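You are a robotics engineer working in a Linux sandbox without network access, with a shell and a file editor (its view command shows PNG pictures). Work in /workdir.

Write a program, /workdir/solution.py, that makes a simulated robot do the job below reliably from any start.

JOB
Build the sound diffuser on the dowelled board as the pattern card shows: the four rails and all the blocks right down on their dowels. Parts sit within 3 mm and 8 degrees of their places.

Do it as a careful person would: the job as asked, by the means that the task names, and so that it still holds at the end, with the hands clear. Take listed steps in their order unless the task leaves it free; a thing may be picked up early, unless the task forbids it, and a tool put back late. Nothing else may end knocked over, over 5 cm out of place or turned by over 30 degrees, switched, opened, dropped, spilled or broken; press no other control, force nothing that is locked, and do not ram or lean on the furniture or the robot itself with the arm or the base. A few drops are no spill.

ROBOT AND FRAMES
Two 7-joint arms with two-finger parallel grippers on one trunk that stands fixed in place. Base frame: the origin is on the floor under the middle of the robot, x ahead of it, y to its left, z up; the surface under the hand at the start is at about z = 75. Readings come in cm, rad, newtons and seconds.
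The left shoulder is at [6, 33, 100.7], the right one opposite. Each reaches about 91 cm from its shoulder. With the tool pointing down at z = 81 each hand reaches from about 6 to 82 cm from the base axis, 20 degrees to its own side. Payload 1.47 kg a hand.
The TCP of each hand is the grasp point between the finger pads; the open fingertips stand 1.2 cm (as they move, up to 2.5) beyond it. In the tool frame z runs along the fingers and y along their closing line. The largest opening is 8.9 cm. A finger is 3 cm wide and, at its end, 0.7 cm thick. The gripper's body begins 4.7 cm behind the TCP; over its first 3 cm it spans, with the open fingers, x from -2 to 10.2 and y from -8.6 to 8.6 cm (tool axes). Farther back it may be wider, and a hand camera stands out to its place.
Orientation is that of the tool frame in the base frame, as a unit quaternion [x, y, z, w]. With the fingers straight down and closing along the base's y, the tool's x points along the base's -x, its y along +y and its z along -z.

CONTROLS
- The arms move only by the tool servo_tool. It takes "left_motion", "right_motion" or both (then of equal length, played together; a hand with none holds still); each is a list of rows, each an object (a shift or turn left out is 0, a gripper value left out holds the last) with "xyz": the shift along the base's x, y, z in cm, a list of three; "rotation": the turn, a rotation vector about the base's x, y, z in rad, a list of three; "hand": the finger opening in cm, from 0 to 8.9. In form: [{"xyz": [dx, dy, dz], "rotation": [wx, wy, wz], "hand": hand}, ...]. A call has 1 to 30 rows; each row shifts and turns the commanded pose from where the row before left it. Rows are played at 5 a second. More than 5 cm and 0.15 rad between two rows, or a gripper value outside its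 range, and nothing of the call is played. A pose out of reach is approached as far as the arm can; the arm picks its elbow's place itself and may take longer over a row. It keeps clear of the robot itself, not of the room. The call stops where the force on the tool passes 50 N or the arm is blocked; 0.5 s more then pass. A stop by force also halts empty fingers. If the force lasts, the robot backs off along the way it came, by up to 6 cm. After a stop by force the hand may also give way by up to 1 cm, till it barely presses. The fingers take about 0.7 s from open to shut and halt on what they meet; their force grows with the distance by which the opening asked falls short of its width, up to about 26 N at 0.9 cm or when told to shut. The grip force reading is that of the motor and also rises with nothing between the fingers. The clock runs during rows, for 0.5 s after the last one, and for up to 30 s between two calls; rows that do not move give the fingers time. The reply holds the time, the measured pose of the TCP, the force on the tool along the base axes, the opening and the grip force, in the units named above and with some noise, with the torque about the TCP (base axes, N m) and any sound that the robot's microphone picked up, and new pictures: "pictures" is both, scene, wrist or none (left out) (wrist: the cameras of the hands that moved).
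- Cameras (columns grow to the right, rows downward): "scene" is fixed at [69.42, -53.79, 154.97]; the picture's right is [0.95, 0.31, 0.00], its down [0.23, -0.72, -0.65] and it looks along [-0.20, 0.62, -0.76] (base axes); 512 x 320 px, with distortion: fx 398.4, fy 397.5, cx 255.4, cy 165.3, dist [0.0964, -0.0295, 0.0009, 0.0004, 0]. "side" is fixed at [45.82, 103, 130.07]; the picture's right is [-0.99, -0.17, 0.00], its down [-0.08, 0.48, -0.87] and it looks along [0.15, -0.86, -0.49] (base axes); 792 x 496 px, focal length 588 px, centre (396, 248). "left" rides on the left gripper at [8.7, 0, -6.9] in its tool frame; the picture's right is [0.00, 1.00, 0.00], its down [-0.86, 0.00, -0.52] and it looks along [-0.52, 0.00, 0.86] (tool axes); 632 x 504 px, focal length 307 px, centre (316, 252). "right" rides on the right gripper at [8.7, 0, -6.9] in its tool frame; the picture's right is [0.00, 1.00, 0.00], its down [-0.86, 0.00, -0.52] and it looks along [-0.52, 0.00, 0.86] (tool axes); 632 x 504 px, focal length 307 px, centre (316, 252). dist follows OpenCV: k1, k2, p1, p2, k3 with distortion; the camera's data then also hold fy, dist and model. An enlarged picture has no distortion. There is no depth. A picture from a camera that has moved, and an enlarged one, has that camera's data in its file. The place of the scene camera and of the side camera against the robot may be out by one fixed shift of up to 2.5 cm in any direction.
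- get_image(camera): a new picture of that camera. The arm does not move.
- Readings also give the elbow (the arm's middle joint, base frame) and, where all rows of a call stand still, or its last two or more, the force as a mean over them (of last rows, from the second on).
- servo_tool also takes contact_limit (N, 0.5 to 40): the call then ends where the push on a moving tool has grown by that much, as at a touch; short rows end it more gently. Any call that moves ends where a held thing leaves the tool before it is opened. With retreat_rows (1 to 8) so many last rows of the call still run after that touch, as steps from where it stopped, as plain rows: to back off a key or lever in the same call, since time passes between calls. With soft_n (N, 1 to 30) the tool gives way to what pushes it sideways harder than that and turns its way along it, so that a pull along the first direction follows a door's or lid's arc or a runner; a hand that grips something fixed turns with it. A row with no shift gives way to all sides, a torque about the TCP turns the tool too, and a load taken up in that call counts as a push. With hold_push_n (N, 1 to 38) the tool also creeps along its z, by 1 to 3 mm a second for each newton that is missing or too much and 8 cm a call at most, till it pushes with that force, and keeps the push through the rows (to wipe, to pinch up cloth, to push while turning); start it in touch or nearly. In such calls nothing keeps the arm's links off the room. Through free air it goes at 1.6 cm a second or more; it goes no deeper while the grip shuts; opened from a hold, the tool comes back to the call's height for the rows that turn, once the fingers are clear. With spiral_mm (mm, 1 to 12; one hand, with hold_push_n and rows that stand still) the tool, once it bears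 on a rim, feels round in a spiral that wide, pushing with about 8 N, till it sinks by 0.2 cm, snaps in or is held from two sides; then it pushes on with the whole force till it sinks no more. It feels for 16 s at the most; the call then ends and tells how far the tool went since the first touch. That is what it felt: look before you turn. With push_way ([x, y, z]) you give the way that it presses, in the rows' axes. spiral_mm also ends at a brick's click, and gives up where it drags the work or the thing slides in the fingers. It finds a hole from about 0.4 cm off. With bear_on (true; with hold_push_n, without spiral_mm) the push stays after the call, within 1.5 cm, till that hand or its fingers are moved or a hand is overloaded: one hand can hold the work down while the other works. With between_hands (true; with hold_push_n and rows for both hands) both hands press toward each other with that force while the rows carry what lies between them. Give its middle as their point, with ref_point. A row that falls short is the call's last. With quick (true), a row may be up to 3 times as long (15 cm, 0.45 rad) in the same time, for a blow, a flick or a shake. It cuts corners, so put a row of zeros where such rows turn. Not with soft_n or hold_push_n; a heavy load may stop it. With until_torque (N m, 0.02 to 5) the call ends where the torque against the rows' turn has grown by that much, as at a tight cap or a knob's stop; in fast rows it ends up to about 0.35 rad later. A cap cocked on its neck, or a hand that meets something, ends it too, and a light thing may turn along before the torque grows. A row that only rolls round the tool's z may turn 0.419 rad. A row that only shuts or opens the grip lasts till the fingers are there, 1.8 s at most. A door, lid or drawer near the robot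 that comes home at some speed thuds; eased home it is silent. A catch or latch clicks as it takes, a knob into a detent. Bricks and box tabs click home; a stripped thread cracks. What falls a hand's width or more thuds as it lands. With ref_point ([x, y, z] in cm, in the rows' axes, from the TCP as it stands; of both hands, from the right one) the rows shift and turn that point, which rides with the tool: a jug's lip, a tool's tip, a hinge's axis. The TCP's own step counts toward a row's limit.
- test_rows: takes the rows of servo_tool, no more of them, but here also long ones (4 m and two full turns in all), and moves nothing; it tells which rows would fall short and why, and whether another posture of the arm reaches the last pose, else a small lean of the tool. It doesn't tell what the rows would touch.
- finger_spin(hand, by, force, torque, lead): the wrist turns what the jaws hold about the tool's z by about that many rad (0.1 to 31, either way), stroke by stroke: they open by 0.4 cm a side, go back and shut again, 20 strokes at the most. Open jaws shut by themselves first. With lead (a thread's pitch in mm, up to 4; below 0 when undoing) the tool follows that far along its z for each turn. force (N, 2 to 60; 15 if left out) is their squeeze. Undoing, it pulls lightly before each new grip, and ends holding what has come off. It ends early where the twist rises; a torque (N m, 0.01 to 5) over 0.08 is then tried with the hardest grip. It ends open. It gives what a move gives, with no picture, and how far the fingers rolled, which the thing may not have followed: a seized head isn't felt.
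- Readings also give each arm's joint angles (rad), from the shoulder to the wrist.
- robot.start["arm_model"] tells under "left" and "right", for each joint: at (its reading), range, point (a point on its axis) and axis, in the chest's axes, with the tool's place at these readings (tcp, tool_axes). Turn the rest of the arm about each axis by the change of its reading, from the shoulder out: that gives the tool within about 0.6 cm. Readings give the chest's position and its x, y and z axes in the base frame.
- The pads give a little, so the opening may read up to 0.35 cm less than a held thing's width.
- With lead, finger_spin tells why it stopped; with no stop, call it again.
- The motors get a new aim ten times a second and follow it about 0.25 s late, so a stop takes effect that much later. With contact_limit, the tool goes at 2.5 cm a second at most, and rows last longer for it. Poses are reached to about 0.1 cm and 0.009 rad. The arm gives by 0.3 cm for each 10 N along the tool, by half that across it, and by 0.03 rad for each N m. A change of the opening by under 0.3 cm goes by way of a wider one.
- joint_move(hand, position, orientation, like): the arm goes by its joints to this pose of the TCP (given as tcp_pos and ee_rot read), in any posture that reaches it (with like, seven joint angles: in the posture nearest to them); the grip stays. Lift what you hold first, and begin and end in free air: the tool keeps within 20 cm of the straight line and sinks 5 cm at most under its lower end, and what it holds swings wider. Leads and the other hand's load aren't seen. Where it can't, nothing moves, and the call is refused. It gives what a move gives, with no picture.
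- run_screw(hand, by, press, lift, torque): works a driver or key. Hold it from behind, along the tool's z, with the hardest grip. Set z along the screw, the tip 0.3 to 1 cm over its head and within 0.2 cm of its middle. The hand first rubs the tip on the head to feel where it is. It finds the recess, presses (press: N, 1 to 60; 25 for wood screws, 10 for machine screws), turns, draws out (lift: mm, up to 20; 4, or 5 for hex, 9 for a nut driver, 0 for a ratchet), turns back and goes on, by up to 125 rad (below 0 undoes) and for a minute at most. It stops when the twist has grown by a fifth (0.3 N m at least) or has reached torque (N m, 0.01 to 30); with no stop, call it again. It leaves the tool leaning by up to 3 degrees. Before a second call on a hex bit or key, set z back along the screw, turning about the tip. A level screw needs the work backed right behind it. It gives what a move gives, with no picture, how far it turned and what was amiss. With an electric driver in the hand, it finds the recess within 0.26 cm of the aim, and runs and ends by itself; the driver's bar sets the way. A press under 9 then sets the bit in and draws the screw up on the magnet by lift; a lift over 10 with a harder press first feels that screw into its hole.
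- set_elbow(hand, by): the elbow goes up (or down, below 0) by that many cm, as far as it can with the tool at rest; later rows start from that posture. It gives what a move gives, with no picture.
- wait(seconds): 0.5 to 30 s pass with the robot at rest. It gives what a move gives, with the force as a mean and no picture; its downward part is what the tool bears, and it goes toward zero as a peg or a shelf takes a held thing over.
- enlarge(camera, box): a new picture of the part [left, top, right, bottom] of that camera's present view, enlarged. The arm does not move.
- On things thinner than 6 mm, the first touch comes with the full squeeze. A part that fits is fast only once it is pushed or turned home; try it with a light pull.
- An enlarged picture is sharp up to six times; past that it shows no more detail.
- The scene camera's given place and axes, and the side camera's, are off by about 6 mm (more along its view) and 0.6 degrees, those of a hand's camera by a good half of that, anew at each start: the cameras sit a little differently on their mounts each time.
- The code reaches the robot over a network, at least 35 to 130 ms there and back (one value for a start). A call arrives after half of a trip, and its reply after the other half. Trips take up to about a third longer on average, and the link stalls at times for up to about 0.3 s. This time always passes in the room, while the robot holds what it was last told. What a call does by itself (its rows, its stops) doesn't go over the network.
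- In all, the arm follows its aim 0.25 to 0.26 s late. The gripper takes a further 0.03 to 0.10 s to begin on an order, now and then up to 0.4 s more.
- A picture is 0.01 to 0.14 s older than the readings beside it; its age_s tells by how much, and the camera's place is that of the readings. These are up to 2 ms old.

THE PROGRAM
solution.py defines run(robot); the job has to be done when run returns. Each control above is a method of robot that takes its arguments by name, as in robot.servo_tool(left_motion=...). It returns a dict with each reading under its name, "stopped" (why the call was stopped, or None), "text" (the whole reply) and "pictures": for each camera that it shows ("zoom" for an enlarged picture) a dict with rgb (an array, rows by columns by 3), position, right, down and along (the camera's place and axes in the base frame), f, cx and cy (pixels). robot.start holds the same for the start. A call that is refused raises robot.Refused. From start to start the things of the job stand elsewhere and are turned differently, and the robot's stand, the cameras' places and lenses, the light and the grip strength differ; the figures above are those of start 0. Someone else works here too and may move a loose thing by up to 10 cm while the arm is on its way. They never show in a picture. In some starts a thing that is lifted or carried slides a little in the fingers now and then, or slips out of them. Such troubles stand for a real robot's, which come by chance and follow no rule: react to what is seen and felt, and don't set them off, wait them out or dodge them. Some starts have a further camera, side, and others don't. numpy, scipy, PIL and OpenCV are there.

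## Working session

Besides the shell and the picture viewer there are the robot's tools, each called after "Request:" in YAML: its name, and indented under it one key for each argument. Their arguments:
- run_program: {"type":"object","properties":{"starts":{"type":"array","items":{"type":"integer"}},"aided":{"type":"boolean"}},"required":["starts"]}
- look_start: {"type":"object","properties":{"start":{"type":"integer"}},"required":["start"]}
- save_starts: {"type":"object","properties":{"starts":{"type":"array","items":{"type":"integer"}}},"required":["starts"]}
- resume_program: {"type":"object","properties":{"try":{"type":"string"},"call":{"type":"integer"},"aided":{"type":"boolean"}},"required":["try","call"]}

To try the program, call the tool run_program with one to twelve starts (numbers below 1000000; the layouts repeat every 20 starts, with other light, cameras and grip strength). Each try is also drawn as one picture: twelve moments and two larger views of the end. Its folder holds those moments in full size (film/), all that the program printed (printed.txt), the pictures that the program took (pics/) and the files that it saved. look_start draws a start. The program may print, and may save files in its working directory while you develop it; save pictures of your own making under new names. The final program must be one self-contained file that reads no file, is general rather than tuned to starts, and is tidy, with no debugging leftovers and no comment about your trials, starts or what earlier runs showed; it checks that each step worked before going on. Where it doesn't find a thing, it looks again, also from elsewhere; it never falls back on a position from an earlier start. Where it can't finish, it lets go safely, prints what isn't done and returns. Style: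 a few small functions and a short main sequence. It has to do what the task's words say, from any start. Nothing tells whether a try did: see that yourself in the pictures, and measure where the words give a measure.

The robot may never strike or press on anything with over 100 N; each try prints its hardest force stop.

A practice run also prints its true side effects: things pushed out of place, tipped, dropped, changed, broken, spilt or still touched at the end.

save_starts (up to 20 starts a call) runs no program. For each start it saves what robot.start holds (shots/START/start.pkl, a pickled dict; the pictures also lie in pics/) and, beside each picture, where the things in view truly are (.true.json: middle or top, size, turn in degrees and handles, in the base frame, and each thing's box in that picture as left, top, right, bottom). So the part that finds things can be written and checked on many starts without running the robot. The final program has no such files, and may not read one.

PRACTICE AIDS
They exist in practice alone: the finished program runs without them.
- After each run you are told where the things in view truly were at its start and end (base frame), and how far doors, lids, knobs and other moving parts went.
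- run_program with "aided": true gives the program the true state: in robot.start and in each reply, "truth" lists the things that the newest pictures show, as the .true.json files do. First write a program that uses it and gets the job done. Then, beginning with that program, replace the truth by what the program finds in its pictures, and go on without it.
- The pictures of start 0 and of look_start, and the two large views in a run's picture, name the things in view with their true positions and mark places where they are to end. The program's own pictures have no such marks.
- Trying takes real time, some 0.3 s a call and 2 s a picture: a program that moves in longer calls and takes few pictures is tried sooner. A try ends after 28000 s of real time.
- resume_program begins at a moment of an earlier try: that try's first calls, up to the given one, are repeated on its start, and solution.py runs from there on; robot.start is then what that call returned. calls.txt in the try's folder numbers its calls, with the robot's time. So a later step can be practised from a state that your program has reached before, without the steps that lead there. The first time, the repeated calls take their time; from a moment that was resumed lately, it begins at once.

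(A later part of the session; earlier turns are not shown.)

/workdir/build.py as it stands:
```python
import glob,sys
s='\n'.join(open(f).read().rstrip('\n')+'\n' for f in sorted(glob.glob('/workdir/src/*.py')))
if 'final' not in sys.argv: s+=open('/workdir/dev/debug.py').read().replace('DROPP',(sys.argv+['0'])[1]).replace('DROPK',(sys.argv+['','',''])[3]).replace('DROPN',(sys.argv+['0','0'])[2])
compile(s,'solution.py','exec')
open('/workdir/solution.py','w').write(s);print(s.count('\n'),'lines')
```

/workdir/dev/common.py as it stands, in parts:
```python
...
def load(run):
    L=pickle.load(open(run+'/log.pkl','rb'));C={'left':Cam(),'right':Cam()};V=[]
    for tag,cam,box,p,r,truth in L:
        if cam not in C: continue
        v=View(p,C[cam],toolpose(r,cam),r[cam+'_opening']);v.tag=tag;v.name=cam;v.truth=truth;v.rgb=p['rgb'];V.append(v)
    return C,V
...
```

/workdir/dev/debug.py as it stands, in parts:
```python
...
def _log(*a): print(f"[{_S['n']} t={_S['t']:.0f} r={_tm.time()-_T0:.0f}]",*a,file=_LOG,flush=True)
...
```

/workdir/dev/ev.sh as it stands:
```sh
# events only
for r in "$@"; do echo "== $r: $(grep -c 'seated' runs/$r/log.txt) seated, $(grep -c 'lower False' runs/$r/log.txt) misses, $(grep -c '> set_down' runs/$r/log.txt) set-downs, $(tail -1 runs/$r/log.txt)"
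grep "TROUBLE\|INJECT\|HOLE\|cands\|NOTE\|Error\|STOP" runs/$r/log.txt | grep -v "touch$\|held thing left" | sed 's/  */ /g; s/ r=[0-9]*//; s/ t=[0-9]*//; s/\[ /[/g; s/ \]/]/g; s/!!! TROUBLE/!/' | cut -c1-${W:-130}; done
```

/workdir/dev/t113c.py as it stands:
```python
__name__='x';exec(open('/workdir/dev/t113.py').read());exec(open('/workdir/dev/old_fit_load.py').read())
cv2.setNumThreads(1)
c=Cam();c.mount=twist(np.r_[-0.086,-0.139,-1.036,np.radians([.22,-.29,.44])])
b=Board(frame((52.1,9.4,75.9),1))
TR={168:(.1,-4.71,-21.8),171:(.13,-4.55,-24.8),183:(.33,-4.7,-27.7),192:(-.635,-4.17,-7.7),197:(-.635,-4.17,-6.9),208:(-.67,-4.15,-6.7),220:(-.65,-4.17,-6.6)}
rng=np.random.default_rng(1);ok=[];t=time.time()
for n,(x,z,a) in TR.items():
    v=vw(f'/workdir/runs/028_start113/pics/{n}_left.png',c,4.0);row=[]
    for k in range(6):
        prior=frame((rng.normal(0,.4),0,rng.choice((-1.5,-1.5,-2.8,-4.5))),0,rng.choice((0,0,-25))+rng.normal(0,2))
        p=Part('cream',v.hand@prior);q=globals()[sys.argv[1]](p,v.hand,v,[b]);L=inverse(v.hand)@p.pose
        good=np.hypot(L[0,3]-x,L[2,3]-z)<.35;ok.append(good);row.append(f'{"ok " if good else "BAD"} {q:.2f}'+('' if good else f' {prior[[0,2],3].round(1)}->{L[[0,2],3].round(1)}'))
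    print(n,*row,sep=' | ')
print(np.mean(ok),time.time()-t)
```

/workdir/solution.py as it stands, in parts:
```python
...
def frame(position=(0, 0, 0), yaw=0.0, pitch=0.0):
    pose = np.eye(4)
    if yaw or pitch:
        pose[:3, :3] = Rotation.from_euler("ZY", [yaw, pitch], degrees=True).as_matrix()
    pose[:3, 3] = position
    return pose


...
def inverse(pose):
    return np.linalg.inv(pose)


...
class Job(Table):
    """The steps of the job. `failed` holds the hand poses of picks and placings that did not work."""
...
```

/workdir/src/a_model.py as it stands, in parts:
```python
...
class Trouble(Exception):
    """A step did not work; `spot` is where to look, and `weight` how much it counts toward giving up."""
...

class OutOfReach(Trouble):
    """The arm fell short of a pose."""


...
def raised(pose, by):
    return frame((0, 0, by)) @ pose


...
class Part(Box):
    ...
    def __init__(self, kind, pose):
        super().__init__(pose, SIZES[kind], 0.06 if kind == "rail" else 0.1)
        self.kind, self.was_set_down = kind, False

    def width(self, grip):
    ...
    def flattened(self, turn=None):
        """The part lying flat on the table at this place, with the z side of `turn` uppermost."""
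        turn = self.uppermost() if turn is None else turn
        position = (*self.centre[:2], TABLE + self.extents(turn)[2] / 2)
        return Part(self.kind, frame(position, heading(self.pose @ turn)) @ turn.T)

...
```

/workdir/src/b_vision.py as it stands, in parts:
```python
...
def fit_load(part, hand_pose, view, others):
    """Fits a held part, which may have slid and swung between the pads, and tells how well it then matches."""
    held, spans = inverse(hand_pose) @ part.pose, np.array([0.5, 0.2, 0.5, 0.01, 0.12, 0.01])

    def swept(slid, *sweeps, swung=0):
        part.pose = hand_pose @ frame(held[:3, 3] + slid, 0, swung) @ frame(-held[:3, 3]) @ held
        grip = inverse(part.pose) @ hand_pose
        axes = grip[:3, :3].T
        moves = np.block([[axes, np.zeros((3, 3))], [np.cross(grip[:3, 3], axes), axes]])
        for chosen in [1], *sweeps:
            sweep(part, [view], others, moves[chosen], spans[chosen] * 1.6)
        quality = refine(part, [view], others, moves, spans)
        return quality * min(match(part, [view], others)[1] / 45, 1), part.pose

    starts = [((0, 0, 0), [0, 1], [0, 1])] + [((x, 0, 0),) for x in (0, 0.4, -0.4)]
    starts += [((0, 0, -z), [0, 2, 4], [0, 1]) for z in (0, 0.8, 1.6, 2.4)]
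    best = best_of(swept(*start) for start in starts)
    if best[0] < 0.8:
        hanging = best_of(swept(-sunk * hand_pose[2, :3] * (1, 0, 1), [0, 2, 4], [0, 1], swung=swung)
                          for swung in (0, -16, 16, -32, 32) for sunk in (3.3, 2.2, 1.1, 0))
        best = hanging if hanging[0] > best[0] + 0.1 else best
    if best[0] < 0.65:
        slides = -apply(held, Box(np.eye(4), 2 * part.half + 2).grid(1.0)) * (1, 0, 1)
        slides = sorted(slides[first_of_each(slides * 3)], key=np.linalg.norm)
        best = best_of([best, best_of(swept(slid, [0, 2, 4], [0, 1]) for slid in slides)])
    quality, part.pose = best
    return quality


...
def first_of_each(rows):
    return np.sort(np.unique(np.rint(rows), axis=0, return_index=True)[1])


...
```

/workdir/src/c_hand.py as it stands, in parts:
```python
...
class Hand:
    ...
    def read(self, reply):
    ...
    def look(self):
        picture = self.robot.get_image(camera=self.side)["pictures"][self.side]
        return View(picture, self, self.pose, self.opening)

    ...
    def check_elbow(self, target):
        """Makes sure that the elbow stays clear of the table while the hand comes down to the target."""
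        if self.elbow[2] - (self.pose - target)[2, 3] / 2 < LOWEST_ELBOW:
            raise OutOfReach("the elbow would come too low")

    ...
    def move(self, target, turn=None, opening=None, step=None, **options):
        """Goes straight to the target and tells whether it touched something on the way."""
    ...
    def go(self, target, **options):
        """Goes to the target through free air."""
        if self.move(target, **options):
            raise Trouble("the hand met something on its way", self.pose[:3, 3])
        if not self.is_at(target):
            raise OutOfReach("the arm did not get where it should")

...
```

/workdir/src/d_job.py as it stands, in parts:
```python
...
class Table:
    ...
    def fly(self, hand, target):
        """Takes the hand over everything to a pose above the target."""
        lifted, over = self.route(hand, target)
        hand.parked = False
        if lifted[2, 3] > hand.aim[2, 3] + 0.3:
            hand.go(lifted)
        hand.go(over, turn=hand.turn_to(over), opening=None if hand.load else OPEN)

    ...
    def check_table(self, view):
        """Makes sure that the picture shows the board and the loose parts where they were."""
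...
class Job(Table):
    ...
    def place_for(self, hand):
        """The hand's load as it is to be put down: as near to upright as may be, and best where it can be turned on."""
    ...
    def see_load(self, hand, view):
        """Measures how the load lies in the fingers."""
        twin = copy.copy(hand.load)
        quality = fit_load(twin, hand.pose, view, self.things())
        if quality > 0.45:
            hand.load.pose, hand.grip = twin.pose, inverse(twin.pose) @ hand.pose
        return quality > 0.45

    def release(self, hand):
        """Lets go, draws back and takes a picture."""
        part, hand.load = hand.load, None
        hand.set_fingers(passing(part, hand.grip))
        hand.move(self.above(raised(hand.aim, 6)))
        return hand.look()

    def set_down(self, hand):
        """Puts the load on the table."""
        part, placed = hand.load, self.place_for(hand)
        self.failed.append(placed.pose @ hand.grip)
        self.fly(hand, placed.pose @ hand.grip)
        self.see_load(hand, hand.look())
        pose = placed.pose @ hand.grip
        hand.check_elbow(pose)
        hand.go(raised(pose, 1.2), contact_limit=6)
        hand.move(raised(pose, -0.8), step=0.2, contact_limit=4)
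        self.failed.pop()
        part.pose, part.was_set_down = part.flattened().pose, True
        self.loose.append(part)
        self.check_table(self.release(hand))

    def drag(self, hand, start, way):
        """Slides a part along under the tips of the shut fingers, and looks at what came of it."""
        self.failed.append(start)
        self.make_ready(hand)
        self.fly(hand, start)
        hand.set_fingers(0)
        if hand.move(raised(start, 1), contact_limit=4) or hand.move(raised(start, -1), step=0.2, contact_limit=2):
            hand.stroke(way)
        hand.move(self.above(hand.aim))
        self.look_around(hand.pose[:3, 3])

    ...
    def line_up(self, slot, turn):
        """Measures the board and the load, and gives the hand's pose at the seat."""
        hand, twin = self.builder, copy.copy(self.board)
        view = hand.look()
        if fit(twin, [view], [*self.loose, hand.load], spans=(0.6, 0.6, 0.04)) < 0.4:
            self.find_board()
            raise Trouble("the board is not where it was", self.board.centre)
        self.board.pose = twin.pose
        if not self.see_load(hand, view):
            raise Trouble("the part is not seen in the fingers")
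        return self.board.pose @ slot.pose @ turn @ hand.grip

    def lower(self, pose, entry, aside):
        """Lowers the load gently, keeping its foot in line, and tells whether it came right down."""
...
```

```bash
cd /workdir && python3 - <<'E'
p='/workdir/src/b_vision.py';s=open(p).read()
a="        slides = sorted(slides[first_of_each(slides * 3)], key=np.linalg.norm)\n"
b="        slides = sorted((slid for slid in slides[first_of_each(slides * 3)] if slid[2] < 3.5), key=np.linalg.norm)\n"
assert a in s;open(p,'w').write(s.replace(a,b))
p='/workdir/src/a_model.py';s=open(p).read()
a="        self.kind, self.was_set_down = kind, False\n"
b="        self.kind, self.was_set_down, self.touched_early = kind, False, False\n"
assert a in s;open(p,'w').write(s.replace(a,b))
p='/workdir/src/d_job.py';s=open(p).read()
a=s[s.index('    def set_down(self, hand):'):s.index('    def drag(self')]
b='''    def set_down(self, hand):
        """Puts the load on the table. One that touches early at a second place too just hangs lower than it seems."""
        part, placed = hand.load, self.place_for(hand)
        self.failed.append(placed.pose @ hand.grip)
        self.fly(hand, placed.pose @ hand.grip)
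        self.see_load(hand, hand.look())
        pose = placed.pose @ hand.grip
        hand.check_elbow(pose)
        try:
            hand.go(raised(pose, 1.2), contact_limit=6)
            hand.move(raised(pose, -0.8), step=0.2, contact_limit=4)
        except Touch:
            if not part.touched_early or hand.pose[2, 3] > pose[2, 3] + 7:
                part.touched_early = True
                raise
        self.failed.pop()
        part.pose, part.was_set_down, part.touched_early = part.flattened().pose, True, False
        self.loose.append(part)
        self.check_table(self.release(hand))

'''
s=s.replace(a,b)
a='''        return self.board.pose @ slot.pose @ turn @ hand.grip

    def lower('''
b='''        if hand.grip[2, 2] < 0.97:
            raise Trouble("the part has swung in the fingers")
        return self.board.pose @ slot.pose @ turn @ hand.grip

    def lower('''
assert a in s;s=s.replace(a,b);open(p,'w').write(s)
p='/workdir/src/a_model.py';s=open(p).read()
a='''class OutOfReach(Trouble):'''
b='''class Touch(Trouble):
    """The hand or its load met something where the way should have been free."""


class OutOfReach(Trouble):'''
open(p,'w').write(s.replace(a,b))
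p='/workdir/src/c_hand.py';s=open(p).read()
a='raise Trouble("the hand met something on its way"'
assert a in s;open(p,'w').write(s.replace(a,'raise Touch("the hand met something on its way"'))
E
diff -r src src_027; export OMP_NUM_THREADS=1; python3 dev/t113c.py fit_load | cut -c1-150
```

```text
diff -r src/a_model.py src_027/a_model.py
40,43d39
< class Touch(Trouble):
<     """The hand or its load met something where the way should have been free."""
< 
< 
179c175
<         self.kind, self.was_set_down, self.touched_early = kind, False, False
---
>         self.kind, self.was_set_down = kind, False
diff -r src/b_vision.py src_027/b_vision.py
173,174c173,175
<     """Fits a held part, which may have slid and swung between the pads, and tells how well it then matches."""
<     held, spans = inverse(hand_pose) @ part.pose, np.array([0.5, 0.2, 0.5, 0.01, 0.12, 0.01])
---
>     """Fits a held part, which may have slid and turned between the pads, and tells how well it then matches."""
>     grip = inverse(part.pose) @ hand_pose
>     axes, spans = grip[:3, :3].T, np.array([0.5, 0.2, 0.5, 0.01, 0.12, 0.01])
176,180c177,180
<     def swept(slid, *sweeps, swung=0):
<         part.pose = hand_pose @ frame(held[:3, 3] + slid, 0, swung) @ frame(-held[:3, 3]) @ held
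<         grip = inverse(part.pose) @ hand_pose
<         axes = grip[:3, :3].T
<         moves = np.block([[axes, np.zeros((3, 3))], [np.cross(grip[:3, 3], axes), axes]])
---
>     def swept(slid, *sweeps):
>         part.pose = hand_pose @ frame(slid) @ inverse(grip)
>         pivot = grip[:3, 3] - slid @ axes
>         moves = np.block([[axes, np.zeros((3, 3))], [np.cross(pivot, axes), axes]])
189,192d188
<     if best[0] < 0.8:
<         hanging = best_of(swept(-sunk * hand_pose[2, :3] * (1, 0, 1), [0, 2, 4], [0, 1], swung=swung)
<                           for swung in (0, -16, 16, -32, 32) for sunk in (3.3, 2.2, 1.1, 0))
<         best = hanging if hanging[0] > best[0] + 0.1 else best
194,195c190,191
<         slides = -apply(held, Box(np.eye(4), 2 * part.half + 2).grid(1.0)) * (1, 0, 1)
<         slides = sorted((slid for slid in slides[first_of_each(slides * 3)] if slid[2] < 3.5), key=np.linalg.norm)
---
>         slides = -apply(inverse(grip), Box(np.eye(4), 2 * part.half + 2).grid(1.0)) * (1, 0, 1)
>         slides = sorted(slides[first_of_each(slides * 3)], key=np.linalg.norm)
diff -r src/c_hand.py src_027/c_hand.py
119c119
<             raise Touch("the hand met something on its way", self.pose[:3, 3])
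---
>             raise Trouble("the hand met something on its way", self.pose[:3, 3])
diff -r src/d_job.py src_027/d_job.py
443c443
<         """Puts the load on the table. One that touches early at a second place too just hangs lower than it seems."""
---
>         """Puts the load on the table."""
450,456c450,451
<         try:
<             hand.go(raised(pose, 1.2), contact_limit=6)
<             hand.move(raised(pose, -0.8), step=0.2, contact_limit=4)
<         except Touch:
<             if not part.touched_early or hand.pose[2, 3] > pose[2, 3] + 7:
<                 part.touched_early = True
<                 raise
---
>         hand.go(raised(pose, 1.2), contact_limit=6)
>         hand.move(raised(pose, -0.8), step=0.2, contact_limit=4)
458c453
<         part.pose, part.was_set_down, part.touched_early = part.flattened().pose, True, False
---
>         part.pose, part.was_set_down = part.flattened().pose, True
511,512d505
<         if hand.grip[2, 2] < 0.97:
<             raise Trouble("the part has swung in the fingers")
168 | ok  0.94 | ok  0.94 | ok  0.94 | ok  0.94 | ok  0.93 | ok  0.93
171 | ok  0.79 | ok  0.79 | ok  0.79 | ok  0.76 | ok  0.77 | ok  0.77
183 | ok  0.93 | ok  0.93 | ok  0.93 | ok  0.88 | ok  0.93 | ok  0.93
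192 | ok  0.91 | ok  0.92 | ok  0.96 | ok  0.93 | ok  0.66 | ok  0.92
197 | ok  0.96 | ok  0.96 | ok  0.96 | ok  0.94 | ok  0.98 | ok  0.69
208 | ok  0.77 | ok  0.83 | ok  0.73 | ok  0.84 | ok  0.85 | ok  0.73
220 | BAD 0.87 [ 0.7 -1.5]->[-0.5 -4.5] | BAD 0.76 [ 0.1 -4.5]->[-0.4 -4.6] | BAD 0.87 [ 0.  -1.5]->[-0.5 -4.5] | BAD 0.87 [ 0.2 -2.8]->[-0.5 -4.5] | 
0.8571428571428571 44.82211399078369
```

```bash
cd /workdir && python3 build.py 0 0 && cat >> solution.py <<'E'

_sl=Job.see_load; _ghost={}
def _see(self,hand,view):
    k=hand.load.kind
    if k in ('orange','brown') and _ghost.setdefault(k,hand.load) is hand.load:
        if not getattr(hand.load,'_g',0):
            hand.load._g=1; hand.grip=hand.grip@frame((-1.0,0,-3.2)); hand.load.pose=hand.pose@inverse(hand.grip); _log('INJECT ghost',k)
        return True
    return _sl(self,hand,view)
Job.see_load=_see
E
```

```text
1640 lines
```

Request:
run_program:
  starts: [113,105]

```text
start 113: the program ran to its end; ended at 1697 s after 798 calls; force stops 0; side effects: none; picture: runs/029_start113/film.png
truly, at the start (base frame, cm): dowelled board middle [52.1, 9.3, 76.7], turned -89.0 degrees; edge rail middle [51.9, 26.8, 76.3], turned 0.0 degrees; edge rail middle [51.6, 23.2, 76.3], turned 1.0 degrees; edge rail middle [45.4, -6.1, 76.3], turned 9.0 degrees; edge rail middle [51.8, -11.5, 76.3], turned 2.0 degrees; short diffuser block middle [39.7, 45.3, 77.5], turned -84.0 degrees; short diffuser block middle [37.4, 26.3, 77.5], turned -71.0 degrees; short diffuser block middle [35.0, -18.5, 77.5], turned -123.0 degrees; short diffuser block middle [36.5, -28.0, 77.5], turned -109.0 degrees; middle diffuser block middle [50.7, 41.1, 78.8], turned -89.0 degrees; middle diffuser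 block middle [46.3, 34.5, 78.8], turned -90.0 degrees; middle diffuser block middle [45.4, -17.3, 78.8], turned -88.0 degrees; middle diffuser block middle [45.6, -29.2, 78.8], turned -52.0 degrees; long diffuser block middle [57.1, 40.4, 80.0], turned -71.0 degrees; long diffuser block middle [54.4, 32.7, 80.0], turned -99.0 degrees; long diffuser block middle [54.6, -18.0, 80.0], turned 70.0 degrees
truly, at the end (base frame, cm): dowelled board middle [52.1, 9.3, 76.7], turned -89.0 degrees; edge rail middle [53.1, -0.2, 78.1], turned -179.0 degrees; edge rail middle [51.1, 18.7, 78.1], turned 1.0 degrees; edge rail middle [42.6, 8.3, 78.1], turned -89.0 degrees; edge rail middle [61.6, 10.3, 78.1], turned 91.0 degrees; short diffuser block middle [49.8, 15.7, 79.3], turned 1.0 degrees; short diffuser block middle [54.3, 7.2, 79.3], turned -88.0 degrees; short diffuser block middle [45.6, 11.3, 79.3], turned 91.0 degrees; short diffuser block middle [45.8, 2.7, 79.3], turned -178.0 degrees; middle diffuser block middle [58.7, 3.0, 80.5], turned 2.0 degrees; middle diffuser block middle [54.2, 11.5, 80.5], turned -89.0 degrees; middle diffuser block middle [45.5, 15.6, 80.5], turned 1.0 degrees; middle diffuser block middle [50.0, 7.1, 80.5], turned 92.0 degrees; long diffuser block middle [50.1, 2.8, 81.8], turned 91.0 degrees; long diffuser block middle [45.7, 7.0, 81.8], turned 92.0 degrees; long diffuser block middle [58.5, 11.6, 81.8], turned 92.0 degrees
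the teal part slipped out of the fingers
the fingers missed the part
the part has swung in the fingers
the orange part does not go onto its dowels
the hand met something on its way
the teal part slipped out of the fingers
the teal part slipped out of the fingers
the brown part does not go onto its dowels
the hand met something on its way
The diffuser is built.

start 105: the program ran to its end; ended at 1600 s after 733 calls; force stops 0; side effects: none; picture: runs/029_start105/film.png
truly, at the start (base frame, cm): dowelled board middle [55.0, 23.9, 76.7], turned -84.0 degrees; edge rail middle [57.7, 42.7, 76.3], turned 0.0 degrees; edge rail middle [54.4, 38.5, 76.3], turned -5.0 degrees; edge rail middle [58.6, 7.3, 76.3], turned 0.0 degrees; edge rail middle [58.2, 3.1, 76.3], turned 0.0 degrees; short diffuser block middle [44.5, 56.9, 77.5], turned -67.0 degrees; short diffuser block middle [40.5, 41.7, 77.5], turned -84.0 degrees; short diffuser block middle [43.7, -7.2, 77.5], turned -84.0 degrees; short diffuser block middle [44.9, -21.4, 77.5], turned -49.0 degrees; middle diffuser block middle [51.3, 61.7, 78.8], turned -96.0 degrees; middle diffuser block middle [51.6, 48.5, 78.8], turned -98.0 degrees; middle diffuser block middle [52.9, -3.0, 78.8], turned -87.0 degrees; middle diffuser block middle [51.4, -10.6, 78.8], turned -84.0 degrees; long diffuser block middle [58.1, 57.2, 80.0], turned 16.0 degrees; long diffuser block middle [62.8, 48.9, 80.0], turned -118.0 degrees; long diffuser block middle [59.2, -2.0, 80.0], turned -92.0 degrees
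truly, at the end (base frame, cm): dowelled board middle [55.0, 23.8, 76.7], turned -84.0 degrees; edge rail middle [56.9, 14.5, 78.1], turned -174.0 degrees; edge rail middle [45.7, 22.0, 78.1], turned 96.0 degrees; edge rail middle [53.2, 33.2, 78.1], turned 6.0 degrees; edge rail middle [64.4, 25.6, 78.1], turned 96.0 degrees; short diffuser block middle [48.4, 25.3, 79.3], turned -83.0 degrees; short diffuser block middle [57.4, 21.9, 79.3], turned 93.0 degrees; short diffuser block middle [52.2, 30.0, 79.3], turned 6.0 degrees; short diffuser block middle [49.3, 16.7, 79.3], turned 96.0 degrees; middle diffuser block middle [53.1, 21.5, 80.5], turned 96.0 degrees; middle diffuser block middle [47.9, 29.6, 80.5], turned -84.0 degrees; middle diffuser block middle [62.1, 18.1, 80.5], turned -174.0 degrees; middle diffuser block middle [56.9, 26.2, 80.5], turned 6.0 degrees; long diffuser block middle [53.6, 17.2, 81.8], turned 96.0 degrees; long diffuser block middle [48.8, 21.0, 81.8], turned 7.0 degrees; long diffuser block middle [56.5, 30.5, 81.8], turned 5.0 degrees
the fingers missed the part
the cream part slipped out of the fingers
the orange part does not go onto its dowels
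the hand met something on its way
the orange part slipped out of the fingers
the hand met something on its way
the brown part is not where it was
the brown part slipped out of the fingers
the brown part slipped out of the fingers
The diffuser is built.
```

```bash
cd /workdir && W=170 bash dev/ev.sh 029_start113 029_start105; echo; grep -n "swung" -B14 -A14 runs/029_start113/log.txt | sed 's/  */ /g' | cut -c1-190
```

```text
== 029_start113: 20 seated, 13 misses, 16 set-downs, [798 t=1697 r=2471] end
[99] ! the teal part slipped out of the fingers [54.59 32.71 89.82]
[109] cands teal ['0.98[54.8 32.5 80.][0. 0. 1.]', '0.98[54.8 32.5 80.][0. 0. 1.]', '0.97[54.8 32.5 80.][0. 0. 1.]']
[150] ! the fingers missed the part [34.93 -18.57 77.5]
[162] cands cream ['0.95[36.6 -28. 77.5][0. 0. 1.]', '0.83[34.5 -8.9 77.5][0. 0. 1.]', '0.83[34.5 -8.9 77.5][0. 0. 1.]']
[193] ! the part has swung in the fingers
[212] cands cream ['0.99[53.6 27.1 77.5][0. 0. 1.]', '0.99[53.6 27.1 77.5][0. 0. 1.]', '0.99[53.6 27.1 77.5][0. 0. 1.]']
[295] INJECT ghost orange
[320] ! the orange part does not go onto its dowels
[325] ! the hand met something on its way [53.58 26.07 81.51]
[330] ! the hand met something on its way [46.19 44.18 81.52]
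[343] cands orange ['0.97[46.2 44.4 78.8][0. 0. 1.]', '0.97[46.2 44.4 78.8][0. 0. 1.]', '0.96[46.2 44.4 78.8][0. 0. 1.]']
[459] ! the teal part slipped out of the fingers [44.69 -8.84 93.33]
[470] cands teal ['0.88[53.6 -7.9 77.1][1. 0. 0.]', '0.88[53.6 -7.9 77.1][1. 0. 0.]', '0.85[53.9 -28.8 80.][0. 0. 1.]']
[589] ! the teal part slipped out of the fingers [54.6 -18.06 87.54]
[600] cands teal ['0.89[47.4 -10.2 77.1][1. 0. 0.]', '0.89[47.4 -10.2 77.1][1. 0. 0.]', '0.89[47.4 -10.2 77.1][1. 0. 0.]']
[646] INJECT ghost brown
[665] ! the brown part does not go onto its dowels
[669] ! the hand met something on its way [48.35 27.91 86.4]
[674] ! the hand met something on its way [45.35 32.4 86.39]
[687] cands brown ['0.88[61.9 33.3 81.2][0. 0. 1.]', '0.88[45.5 32.6 81.2][0. 0. 1.]', '0.87[45.5 32.6 81.2][0. 0. 1.]']
[745] HOLE 0.88 1 brown@[44.7 -8.81 81.25] [-19.7 0. 0.]
== 029_start105: 20 seated, 10 misses, 11 set-downs, [733 t=1600 r=2333] end
[142] ! the fingers missed the part [44.97 -21.35 77.5]
[154] cands cream ['0.96[53.4 -22.5 77.5][0. 0. 1.]', '0.96[53.4 -22.5 77.5][0. 0. 1.]', '0.96[53.4 -22.5 77.5][0. 0. 1.]']
[245] ! the cream part slipped out of the fingers [50.54 7.17 86.55]
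[256] cands cream ['0.92[50. 7.6 77.5][0. 0. 1.]', '0.91[50. 7.6 77.5][0. 0. 1.]', '0.91[50. 7.6 77.5][0. 0. 1.]']
[293] INJECT ghost orange
[318] ! the orange part does not go onto its dowels
[323] ! the hand met something on its way [60.04 44.11 81.59]
[328] ! the hand met something on its way [62.4 48.51 81.58]
[341] cands orange ['0.99[62.3 48.7 78.8][0. 0. 1.]', '0.99[62.3 48.7 78.8][0. 0. 1.]', '0.99[62.3 48.7 78.8][0. 0. 1.]']
[417] ! the orange part slipped out of the fingers [48.61 33.08 89.63]
[427] cands orange ['0.95[50. 41. 78.8][0. 0. 1.]', '0.95[50. 41. 78.8][0. 0. 1.]', '0.95[50. 41. 78.8][0. 0. 1.]']
[556] INJECT ghost brown
[557] ! the hand met something on its way [62.32 6.2 86.65]
[562] ! the hand met something on its way [56.41 4.66 86.63]
[565] ! the brown part is not where it was [55.06 4.45 81.25]
[576] cands brown ['0.96[69.9 -2.8 81.2][0. 0. 1.]', '0.87[56.7 4.8 81.2][0. 0. 1.]', '0.86[56.7 4.8 81.2][0. 0. 1.]']
[663] ! the brown part slipped out of the fingers [55.02 43.49 99.63]
[673] cands brown ['0.94[66.5 58.9 81.2][0. 0. 1.]', '0.88[55.1 43.6 81.2][0. 0. 1.]', '0.84[55.1 43.6 81.2][0. 0. 1.]']
[702] ! the brown part slipped out of the fingers [62.7 49.5 87.39]
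[713] cands brown ['0.84[64.4 53.8 81.2][0. 0. 1.]', '0.84[64.4 53.8 81.2][0. 0. 1.]', '0.82[64.4 53.8 81.2][0. 0. 1.]']

241-[185 t=428 r=643] look left
242-[185 t=428 r=643] fit cream 0.94 [39.74 45.22 77.5 ] [6. 0. 0.] moved [-0.08 0. 0. ] [-1.9 0. 0. ]
243-[186 t=433 r=648] move l [39.74 45.22 83.5 ] [96. 0. 0.] err [ 0.18 -0.08 0.05] [-0.25 0.07 0.35] F [0.3 0.2 0.4] o 5.37 q [ -2. 38. -102.] -104 st 29 6 el 131
244-[187 t=436 r=651] move l [39.74 45.22 79. ] [96. 0. 0.] err [-0.07 -0.01 -0.12] [-0.25 0.07 0.35] F [ 0.5 -0.6 -0.1] o 5.37 q [ 1. 29. -104.] -104 st 28 6 el 130
245-[188 t=437 r=653] > seat slot cream [-2.2 6.5] [0. 0. 0.] [0. 0. 0.] 
246-[189 t=439 r=656] move l [39.71 45.22 90.4 ] [96. 0. 0.] err [0.05 0.02 0.03] [-0.25 0.07 0.19] F [-0.4 -0.2 -1.1] o 4.19 q [ -3. 52. -101.] -104 st 32 el 130
247-[190 t=443 r=663] move l [49.88 15.72 90.4 ] [91. 0.2 0. ] err [-0.24 -0.04 0.06] [-0.25 -0.16 0.26] F [ 0.5 0.9 -0.2] o 4.19 q [ -1. 53. -67.] -67 st 42 el 129
248-[191 t=443 r=665] look left
249-[191 t=443 r=665] fit board 0.85 [52.14 9.2 75.9 ] [1. 0. 0.] moved [-0.01 -0.1 0. ] [-0.1 0. 0. ]
250-[191 t=443 r=669] load 0.85 in hand [ 0.24 -0.28 -4.37] slid [ 0.23 -0.28 -2.98] [ -2.9 -13.4 0.1]
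251-[192 t=447 r=675] move l [49.8 16.43 89.91] [91.2 13.7 2.9] err [-0.09 -0.04 0.01] [-0.19 0.1 0.17] F [ 0.3 -0.3 -0.2] o 4.19 q [ 17. 51. -85.] -69 st 41 6 el 130
252-[193 t=447 r=676] look left
253-[193 t=447 r=677] fit board 0.78 [52.14 9.18 75.9 ] [1. 0. 0.] moved [-0.01 -0.01 0. ] [0. 0. 0.]
254-[193 t=447 r=677] load 0.91 in hand [ 0.26 -0.29 -4.42] slid [ 0.02 -0.01 -0.06] [-0.9 -0.6 -0.2]
255:[193 t=447 r=677] !!! TROUBLE the part has swung in the fingers
256-[193 t=447 r=677] > recover () 
257-[193 t=447 r=677] > set_down left 
258-[194 t=447 r=680] place cream@[53.64 27.18 77.5 ] [91.2 0. 0. ] hand [52.79 27.17 81.86] [-178.3 14.3 3.9]
259-[195 t=450 r=682] move l [49.76 16.41 93.29] [91.2 13.7 2.9] err [-0.04 0.18 0.03] [-0.03 0.1 0.17] F [ 0.6 -0.4 -0.9] o 4.19 q [ 17. 57. -83.] -69 st 42 el 130
260-[196 t=453 r=687] move l [52.79 27.17 93.29] [-178.3 14.3 3.9] err [ 0.05 -0.02 0.01] [ 0.04 0.11 -0.14] F [-0.6 0.6 -0.2] o 4.19 q [ 5. 37. 4.] 8 st 37 el 131
261-[197 t=453 r=688] look left
262-[197 t=453 r=689] load 0.90 in hand [ 0.22 -0.17 -4.35] slid [-0.04 0.12 0.07] [-0. 0.5 -0. ]
263-[198 t=458 r=696] move l [52.8 27.28 82.98] [-178.3 13.8 3.9] err [-0.05 -0.01 0.14] [-0.06 0.05 -0.17] F [-0.9 -0.8 0.1] o 4.19 q [ 3. 20. 5.] 8 st 34 6 el 129
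264-[199 t=461 r=699] STOP stopped in row 9 (left hand): touch
265-[199 t=461 r=699] move l [52.8 27.28 80.98] [-178.3 13.8 3.9] err [ 0.01 -0. 0.74] [-0.06 -0.06 -0.17] F [ 0.7 0. -0.3] o 4.19 q [ 2. 17. 5.] 8 st 34 4 el 129
266-[201 t=463 r=702] move l [52.81 27.28 92.42] [-178.3 13.8 3.9] err [ 0.11 0.08 -0.09] [-0.06 -0.06 -0.17] F [ 1.4 -0.3 -0.1] o 5.39 q [ 5. 36. 3.] 8 st 36 el 130
267-[202 t=463 r=704] look left
268-[202 t=463 r=704] > look_around [53.66 27.17 77.5 ] 
269-[203 t=467 r=708] move l [ 53.66 23.17 108. ] [90. 0. 0.] err [-0.09 -0.09 -0.06] [-0.08 -0.08 -0.08] F [-0.4 -0.1 0.6] o 8.82 q [ -0. 82. -78.] -78 st 52 el 130
```

```bash
cd /workdir && for r in 029_start113 029_start105; do echo == $r; grep -n "met something" -A12 runs/$r/log.txt | grep -v "look left\|look right" | sed 's/  */ /g' | cut -c1-170; done
```

```text
== 029_start113
447:[325 t=705 r=1108] !!! TROUBLE the hand met something on its way [53.58 26.07 81.51]
448-[325 t=705 r=1108] > recover ([53.58 26.07 81.51]) 
449-[325 t=705 r=1108] > set_down left 
450-[326 t=705 r=1110] place orange@[46.09 45.18 78.75] [-88.4 0. 0. ] hand [46.12 44.08 78.34] [91.6 0.2 -0. ]
451-[327 t=708 r=1112] move l [53.58 26.07 89.85] [91.3 0.2 -0. ] err [ 0.05 0.09 -0.07] [-0.09 -0.16 0.2 ] F [ 0.7 0.6 -0.2] o 4.12 q [ 0. 52. -81.] -80 st 43 el 129
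452-[328 t=711 r=1116] move l [46.12 44.08 89.85] [91.6 0.2 -0. ] err [-0.02 0.09 -0.04] [-0.09 -0.16 0.32] F [ 0.5 -0.1 -0.8] o 4.12 q [ -1. 50. -103.] -104 st 37 el 131
454-[330 t=715 r=1123] STOP stopped in row 6 (left hand): touch
455-[330 t=715 r=1123] move l [46.12 44.08 79.54] [91.6 0.2 -0. ] err [0.07 0.1 1.98] [-0.09 -0.16 0.32] F [-0.2 -0.4 0.6] o 4.12 q [ 2. 36. -105.] -104 st 34 6 el 129
456:[330 t=715 r=1123] !!! TROUBLE the hand met something on its way [46.19 44.18 81.52]
457-[332 t=718 r=1125] move l [46.19 44.18 92.01] [91.6 0.2 -0. ] err [-0.21 -0.15 -0.06] [-0.09 -0.16 0.32] F [-0.6 -0.5 -1.1] o 5.35 q [ -1. 54. -102.] -104 st 38 el 13
459-[333 t=718 r=1127] fit orange 0.50 [46.22 44.56 78.75] [-89.3 0. 0. ] moved [0.72 0.04 0. ] [-1.3 0. 0. ]
460-[333 t=718 r=1127] > look_around [46.15 45.28 78.75] 
461-[334 t=720 r=1129] move l [ 46.15 41.28 108. ] [90. 0. 0.] err [ 0.02 0.03 -0.04] [-0.32 -0.16 0.49] F [-0.2 -0.2 -0.4] o 8.84 q [ -2. 81. -99.] -102 st 46 el 131
463-[336 t=723 r=1133] move l [ 34.44 45.28 108. ] [180. 25. 0.] err [-0.06 -0.16 0. ] [ 0.04 -0.07 0.36] F [-0.2 -0.3 -0.9] o 8.84 q [ 9. 64. -31.] -23 st 31 el 122
465-[338 t=724 r=1136] move l [ 40.15 45.28 108. ] [180. 20. 0.] err [-0.03 -0.01 0.14] [-0.04 -0.04 0.23] F [-0.2 0. -1. ] o 8.84 q [ 9. 62. -27.] -20 st 35 el 127
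467-[340 t=726 r=1138] move l [ 52.15 45.28 108. ] [180. 5. 0.] err [0.04 0.05 0.01] [-0.01 -0.16 0.23] F [ 0.8 0.2 -0.9] o 8.84 q [ 2. 75. -16.] -15 st 49 el 130
--
919:[669 t=1415 r=2057] !!! TROUBLE the hand met something on its way [48.35 27.91 86.4 ]
920-[669 t=1415 r=2057] > recover ([48.35 27.91 86.4 ]) 
921-[669 t=1415 r=2057] > set_down left 
922-[670 t=1415 r=2059] place brown@[46.06 33.18 81.25] [-44.5 0. 0. ] hand [45.3 32.42 83.22] [45.5 -0.7 0. ]
923-[671 t=1418 r=2060] move l [48.35 27.91 89.26] [45.7 -0.7 0. ] err [-0.19 0.05 0.04] [ 0.22 -0.66 -0.15] F [ 0.7 0.2 -1.7] o 4.12 q [ -2. 48. -126.] -127 st 37 el 130
924-[672 t=1419 r=2061] move l [45.3 32.42 89.26] [45.5 -0.7 0. ] err [-0.02 -0.09 0.2 ] [ 0.22 -0.67 0. ] F [ 0. -1.3 -0.4] o 4.12 q [ -4. 48. -130.] -134 st 34 el 131
926-[674 t=1421 r=2064] STOP stopped in row 3 (left hand): touch
927-[674 t=1421 r=2064] move l [45.3 32.42 84.42] [45.5 -0.7 0. ] err [ 0.05 -0.02 1.97] [ 0.22 -0.67 0. ] F [-0.9 0.3 1.2] o 4.12 q [ -3. 43. -131.] -134 st 33 6 el 130
928:[674 t=1421 r=2064] !!! TROUBLE the hand met something on its way [45.35 32.4 86.39]
929-[676 t=1423 r=2066] move l [45.35 32.4 92.39] [45.5 -0.7 0. ] err [ 0. -0.01 -0.04] [ 0.22 -0.67 0. ] F [ 0.2 1.2 -0.6] o 5.29 q [ -4. 54. -130.] -134 st 36 el 130
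931-[677 t=1423 r=2067] > look_around [45.55 32.44 81.25] 
932-[678 t=1426 r=2068] move l [ 45.55 28.44 108. ] [90. 0. 0.] err [-0.04 -0.06 0.04] [ 0.57 -0.08 -0.16] F [ 0.7 0.6 -0.1] o 8.88 q [ -1. 81. -82.] -83 st 45 el 130
934-[680 t=1429 r=2071] move l [ 34.44 32.44 108. ] [180. 25. 0.] err [ 0.12 -0.02 0.04] [ 0.25 0.4 -0.06] F [-0.3 0.5 0.2] o 8.88 q [11. 66. -9.] 1 st 29 el 119
936-[682 t=1430 r=2073] move l [ 39.55 32.44 108. ] [180. 20. 0.] err [ 0.05 -0.06 0. ] [ 0.15 0.55 -0.21] F [0.6 0.1 0.6] o 8.88 q [10. 64. -8.] 1 st 33 el 125
938-[684 t=1432 r=2075] move l [ 51.55 32.44 108. ] [180. 5. 0.] err [0.1 0.12 0.12] [ 0.24 0.64 -0.22] F [-0.1 0.2 0.4] o 8.88 q [ 2. 76. -1.] 1 st 48 el 130
940-[686 t=1435 r=2078] move l [ 45.55 36.44 108. ] [-90. 0. 0.] err [ 0.02 0.07 -0.17] [-0.73 0.24 -0.16] F [-0.5 0.5 0.7] o 8.88 q [ 6. 82. 79.] 85 st 45 el 130
== 029_start105
438:[323 t=701 r=1076] !!! TROUBLE the hand met something on its way [60.04 44.11 81.59]
439-[323 t=701 r=1076] > recover ([60.04 44.11 81.59]) 
440-[323 t=701 r=1076] > set_down left 
441-[324 t=701 r=1078] place orange@[62.42 49.48 78.75] [96.5 0. 0. ] hand [62.54 48.42 78.39] [96.5 -0.1 -0. ]
442-[325 t=704 r=1080] move l [60.04 44.11 86.42] [-38.5 -0.1 -0. ] err [ 0.1 -0.08 -0.06] [-0.15 -0.2 -0.02] F [-0.9 -0.7 -0.9] o 4.1 q [ 16. 53. 119.] 130 st 49 el 125
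443-[326 t=710 r=1090] move l [62.54 48.42 86.42] [96.5 -0.1 -0. ] err [-0.17 0.11 -0.08] [ 0.3 -0.07 0.35] F [-0.2 -0.4 -0.6] o 4.1 q [ -4. 55. -96.] -99 st 52 el 124
445-[328 t=713 r=1096] STOP stopped in row 4 (left hand): touch
446-[328 t=713 r=1096] move l [62.54 48.42 79.59] [96.5 -0.1 -0. ] err [-0.14 0.09 1.99] [ 0.29 0.09 -0.14] F [-0.7 0.6 1.4] o 4.1 q [ -5. 49. -96.] -99 st 51 6 el 123
447:[328 t=713 r=1096] !!! TROUBLE the hand met something on its way [62.4 48.51 81.58]
448-[330 t=716 r=1099] move l [62.4 48.51 92.7 ] [96.5 -0.1 -0. ] err [-0.16 -0.19 0.12] [ 0.3 -0.07 -0.14] F [-0.5 0.3 -0.9] o 5.35 q [ -4. 64. -96.] -99 st 54 el 126
450-[331 t=716 r=1101] > look_around [62.3 48.71 78.75] 
451-[332 t=718 r=1103] move l [ 62.3 44.71 108. ] [90. 0. 0.] err [ 0.14 -0.02 -0.02] [0.24 0.08 0.16] F [-0.1 0.8 -1. ] o 8.88 q [ -4. 88. -99.] -102 st 59 el 126
453-[334 t=722 r=1108] move l [ 47.3 48.71 108. ] [180. 25. 0.] err [-0.11 0.01 0.07] [-0.14 0.04 0.09] F [0. 0.6 0.5] o 8.88 q [ 16. 53. -33.] -21 st 38 el 129
455-[336 t=723 r=1111] move l [ 56.3 48.71 108. ] [180. 20. 0.] err [-0.01 0.02 0.04] [0. 0.08 0. ] F [-0.2 0.7 -0.3] o 8.88 q [ 9. 56. -24.] -17 st 47 el 130
457-[338 t=725 r=1115] move l [ 68.3 48.71 108. ] [180. 5. 0.] err [-0.02 0.05 0.01] [-0.11 0.07 -0. ] F [0.6 0. 0. ] o 8.88 q [ -5. 90. -12.] -14 st 63 el 122
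459-[340 t=729 r=1119] move l [ 62.3 52.71 108. ] [-90. 0. 0.] err [-0.01 -0.04 -0.02] [-0.4 -0.08 -0.08] F [0.3 0.2 0.7] o 8.88 q [ 3. 91. 69.] 71 st 61 el 124
--
746:[557 t=1217 r=1844] !!! TROUBLE the hand met something on its way [62.32 6.2 86.65]
747-[557 t=1217 r=1844] > recover ([62.32 6.2 86.65]) 
748-[557 t=1217 r=1844] > set_down right 
749-[558 t=1217 r=1846] place brown@[55.01 4.44 81.25] [9.6 0. 0. ] hand [56.36 4.67 83.82] [-170.4 15.3 0. ]
750-[559 t=1219 r=1848] move r [62.32 6.2 91. ] [-170.3 15.3 0. ] err [-0.06 0.18 0.07] [-0. -0.37 0.02] F [-0.5 -0.4 -0.2] o 4.11 q [-21. 52. 39.] 25 st 57 el 121
751-[560 t=1221 r=1850] move r [56.36 4.67 91. ] [-170.4 15.3 0. ] err [-0.06 -0.18 0.09] [-0.04 -0.13 -0.57] F [-0.3 -0.6 -2. ] o 4.11 q [-21. 46. 43.] 27 st 51 el 125
753-[562 t=1224 r=1856] STOP stopped in row 4 (right hand): touch
754-[562 t=1224 r=1856] move r [56.36 4.67 85.02] [-170.4 15.3 0. ] err [ 0.05 -0.01 1.61] [ 0.07 -0.12 -0.56] F [ 0.8 -0.1 0.4] o 4.11 q [-23. 40. 45.] 27 st 50 6 el 124
755:[562 t=1224 r=1856] !!! TROUBLE the hand met something on its way [56.41 4.66 86.63]
756-[564 t=1226 r=1858] move r [56.41 4.66 93.05] [-170.4 15.3 0. ] err [-0.12 -0.08 -0.05] [ 0.18 -0.23 -0.43] F [ 0.7 -0.4 1. ] o 5.34 q [-19. 48. 42.] 27 st 52 el 126
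758-[565 t=1226 r=1860] fit brown 0.18 [55.29 4.31 81.25] [10.6 0. 0. ] moved [ 0.2 -0.18 0. ] [1.6 0. 0. ]
759-[565 t=1226 r=1860] !!! TROUBLE the brown part is not where it was [55.06 4.45 81.25]
760-[565 t=1226 r=1860] > recover ([62.32 6.2 86.65], [55.06 4.45 81.25]) 
761-[565 t=1226 r=1860] > look_around [55.06 4.45 81.25] 
762-[566 t=1231 r=1864] move r [ 28. -50. 108.] [-90. 0. 0.] err [-0.07 0.01 0.14] [ 0.32 0. -0.4 ] F [ 0. -0.1 0.5] o 8.9 q [ -18. 92. -105.] -128 st 38 el 124
763-[567 t=1235 r=1867] move l [ 55.06 0.45 108. ] [90. 0. 0.] err [-0.11 -0.09 -0.16] [ 0.08 -0.24 0. ] F [ 0.1 1.1 -0.7] o 8.83 q [ -6. 89. -53.] -56 st 60 el 125
765-[569 t=1238 r=1871] move l [ 40.06 4.45 108. ] [180. 25. 0.] err [-0.01 -0.03 -0.02] [0.06 0.18 0.25] F [ 0.5 -0.2 0.4] o 8.83 q [-9. 57. 47.] 40 st 40 el 130
767-[571 t=1240 r=1875] move l [ 49.06 4.45 108. ] [180. 20. 0.] err [-0.04 0.06 0.05] [-0.02 0.3 0.11] F [0.3 0.6 0. ] o 8.83 q [-11. 60. 42.] 34 st 47 el 130
```

```bash
cd /workdir && python3 build.py final && cp solution.py final_030.py && cp -r src src_030 && awk 'length>120{print FILENAME": "FNR": "length}' solution.py; python3 -m pyflakes solution.py 2>/dev/null; grep -n "open(\|pickle\|truth\|INJECT\|_log" solution.py; diff final_027.py solution.py | grep -c '^[<>]'; for r in 027_start100 027_start109 028_start110 028_start119 029_start113; do echo $r $(stat -c '%y' runs/$r/solution.py | cut -c12-19) $(stat -c '%y' runs/$r/film.png | cut -c12-19); done; stat -c '%y' final_027.py
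```

```text
1522 lines
47
027_start100 04:33:05 00:00:00
027_start109 04:33:53 00:00:00
028_start110 05:54:58 00:00:00
028_start119 05:56:24 00:00:00
029_start113 07:10:08 00:00:00
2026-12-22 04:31:13.128752028 +0000
```

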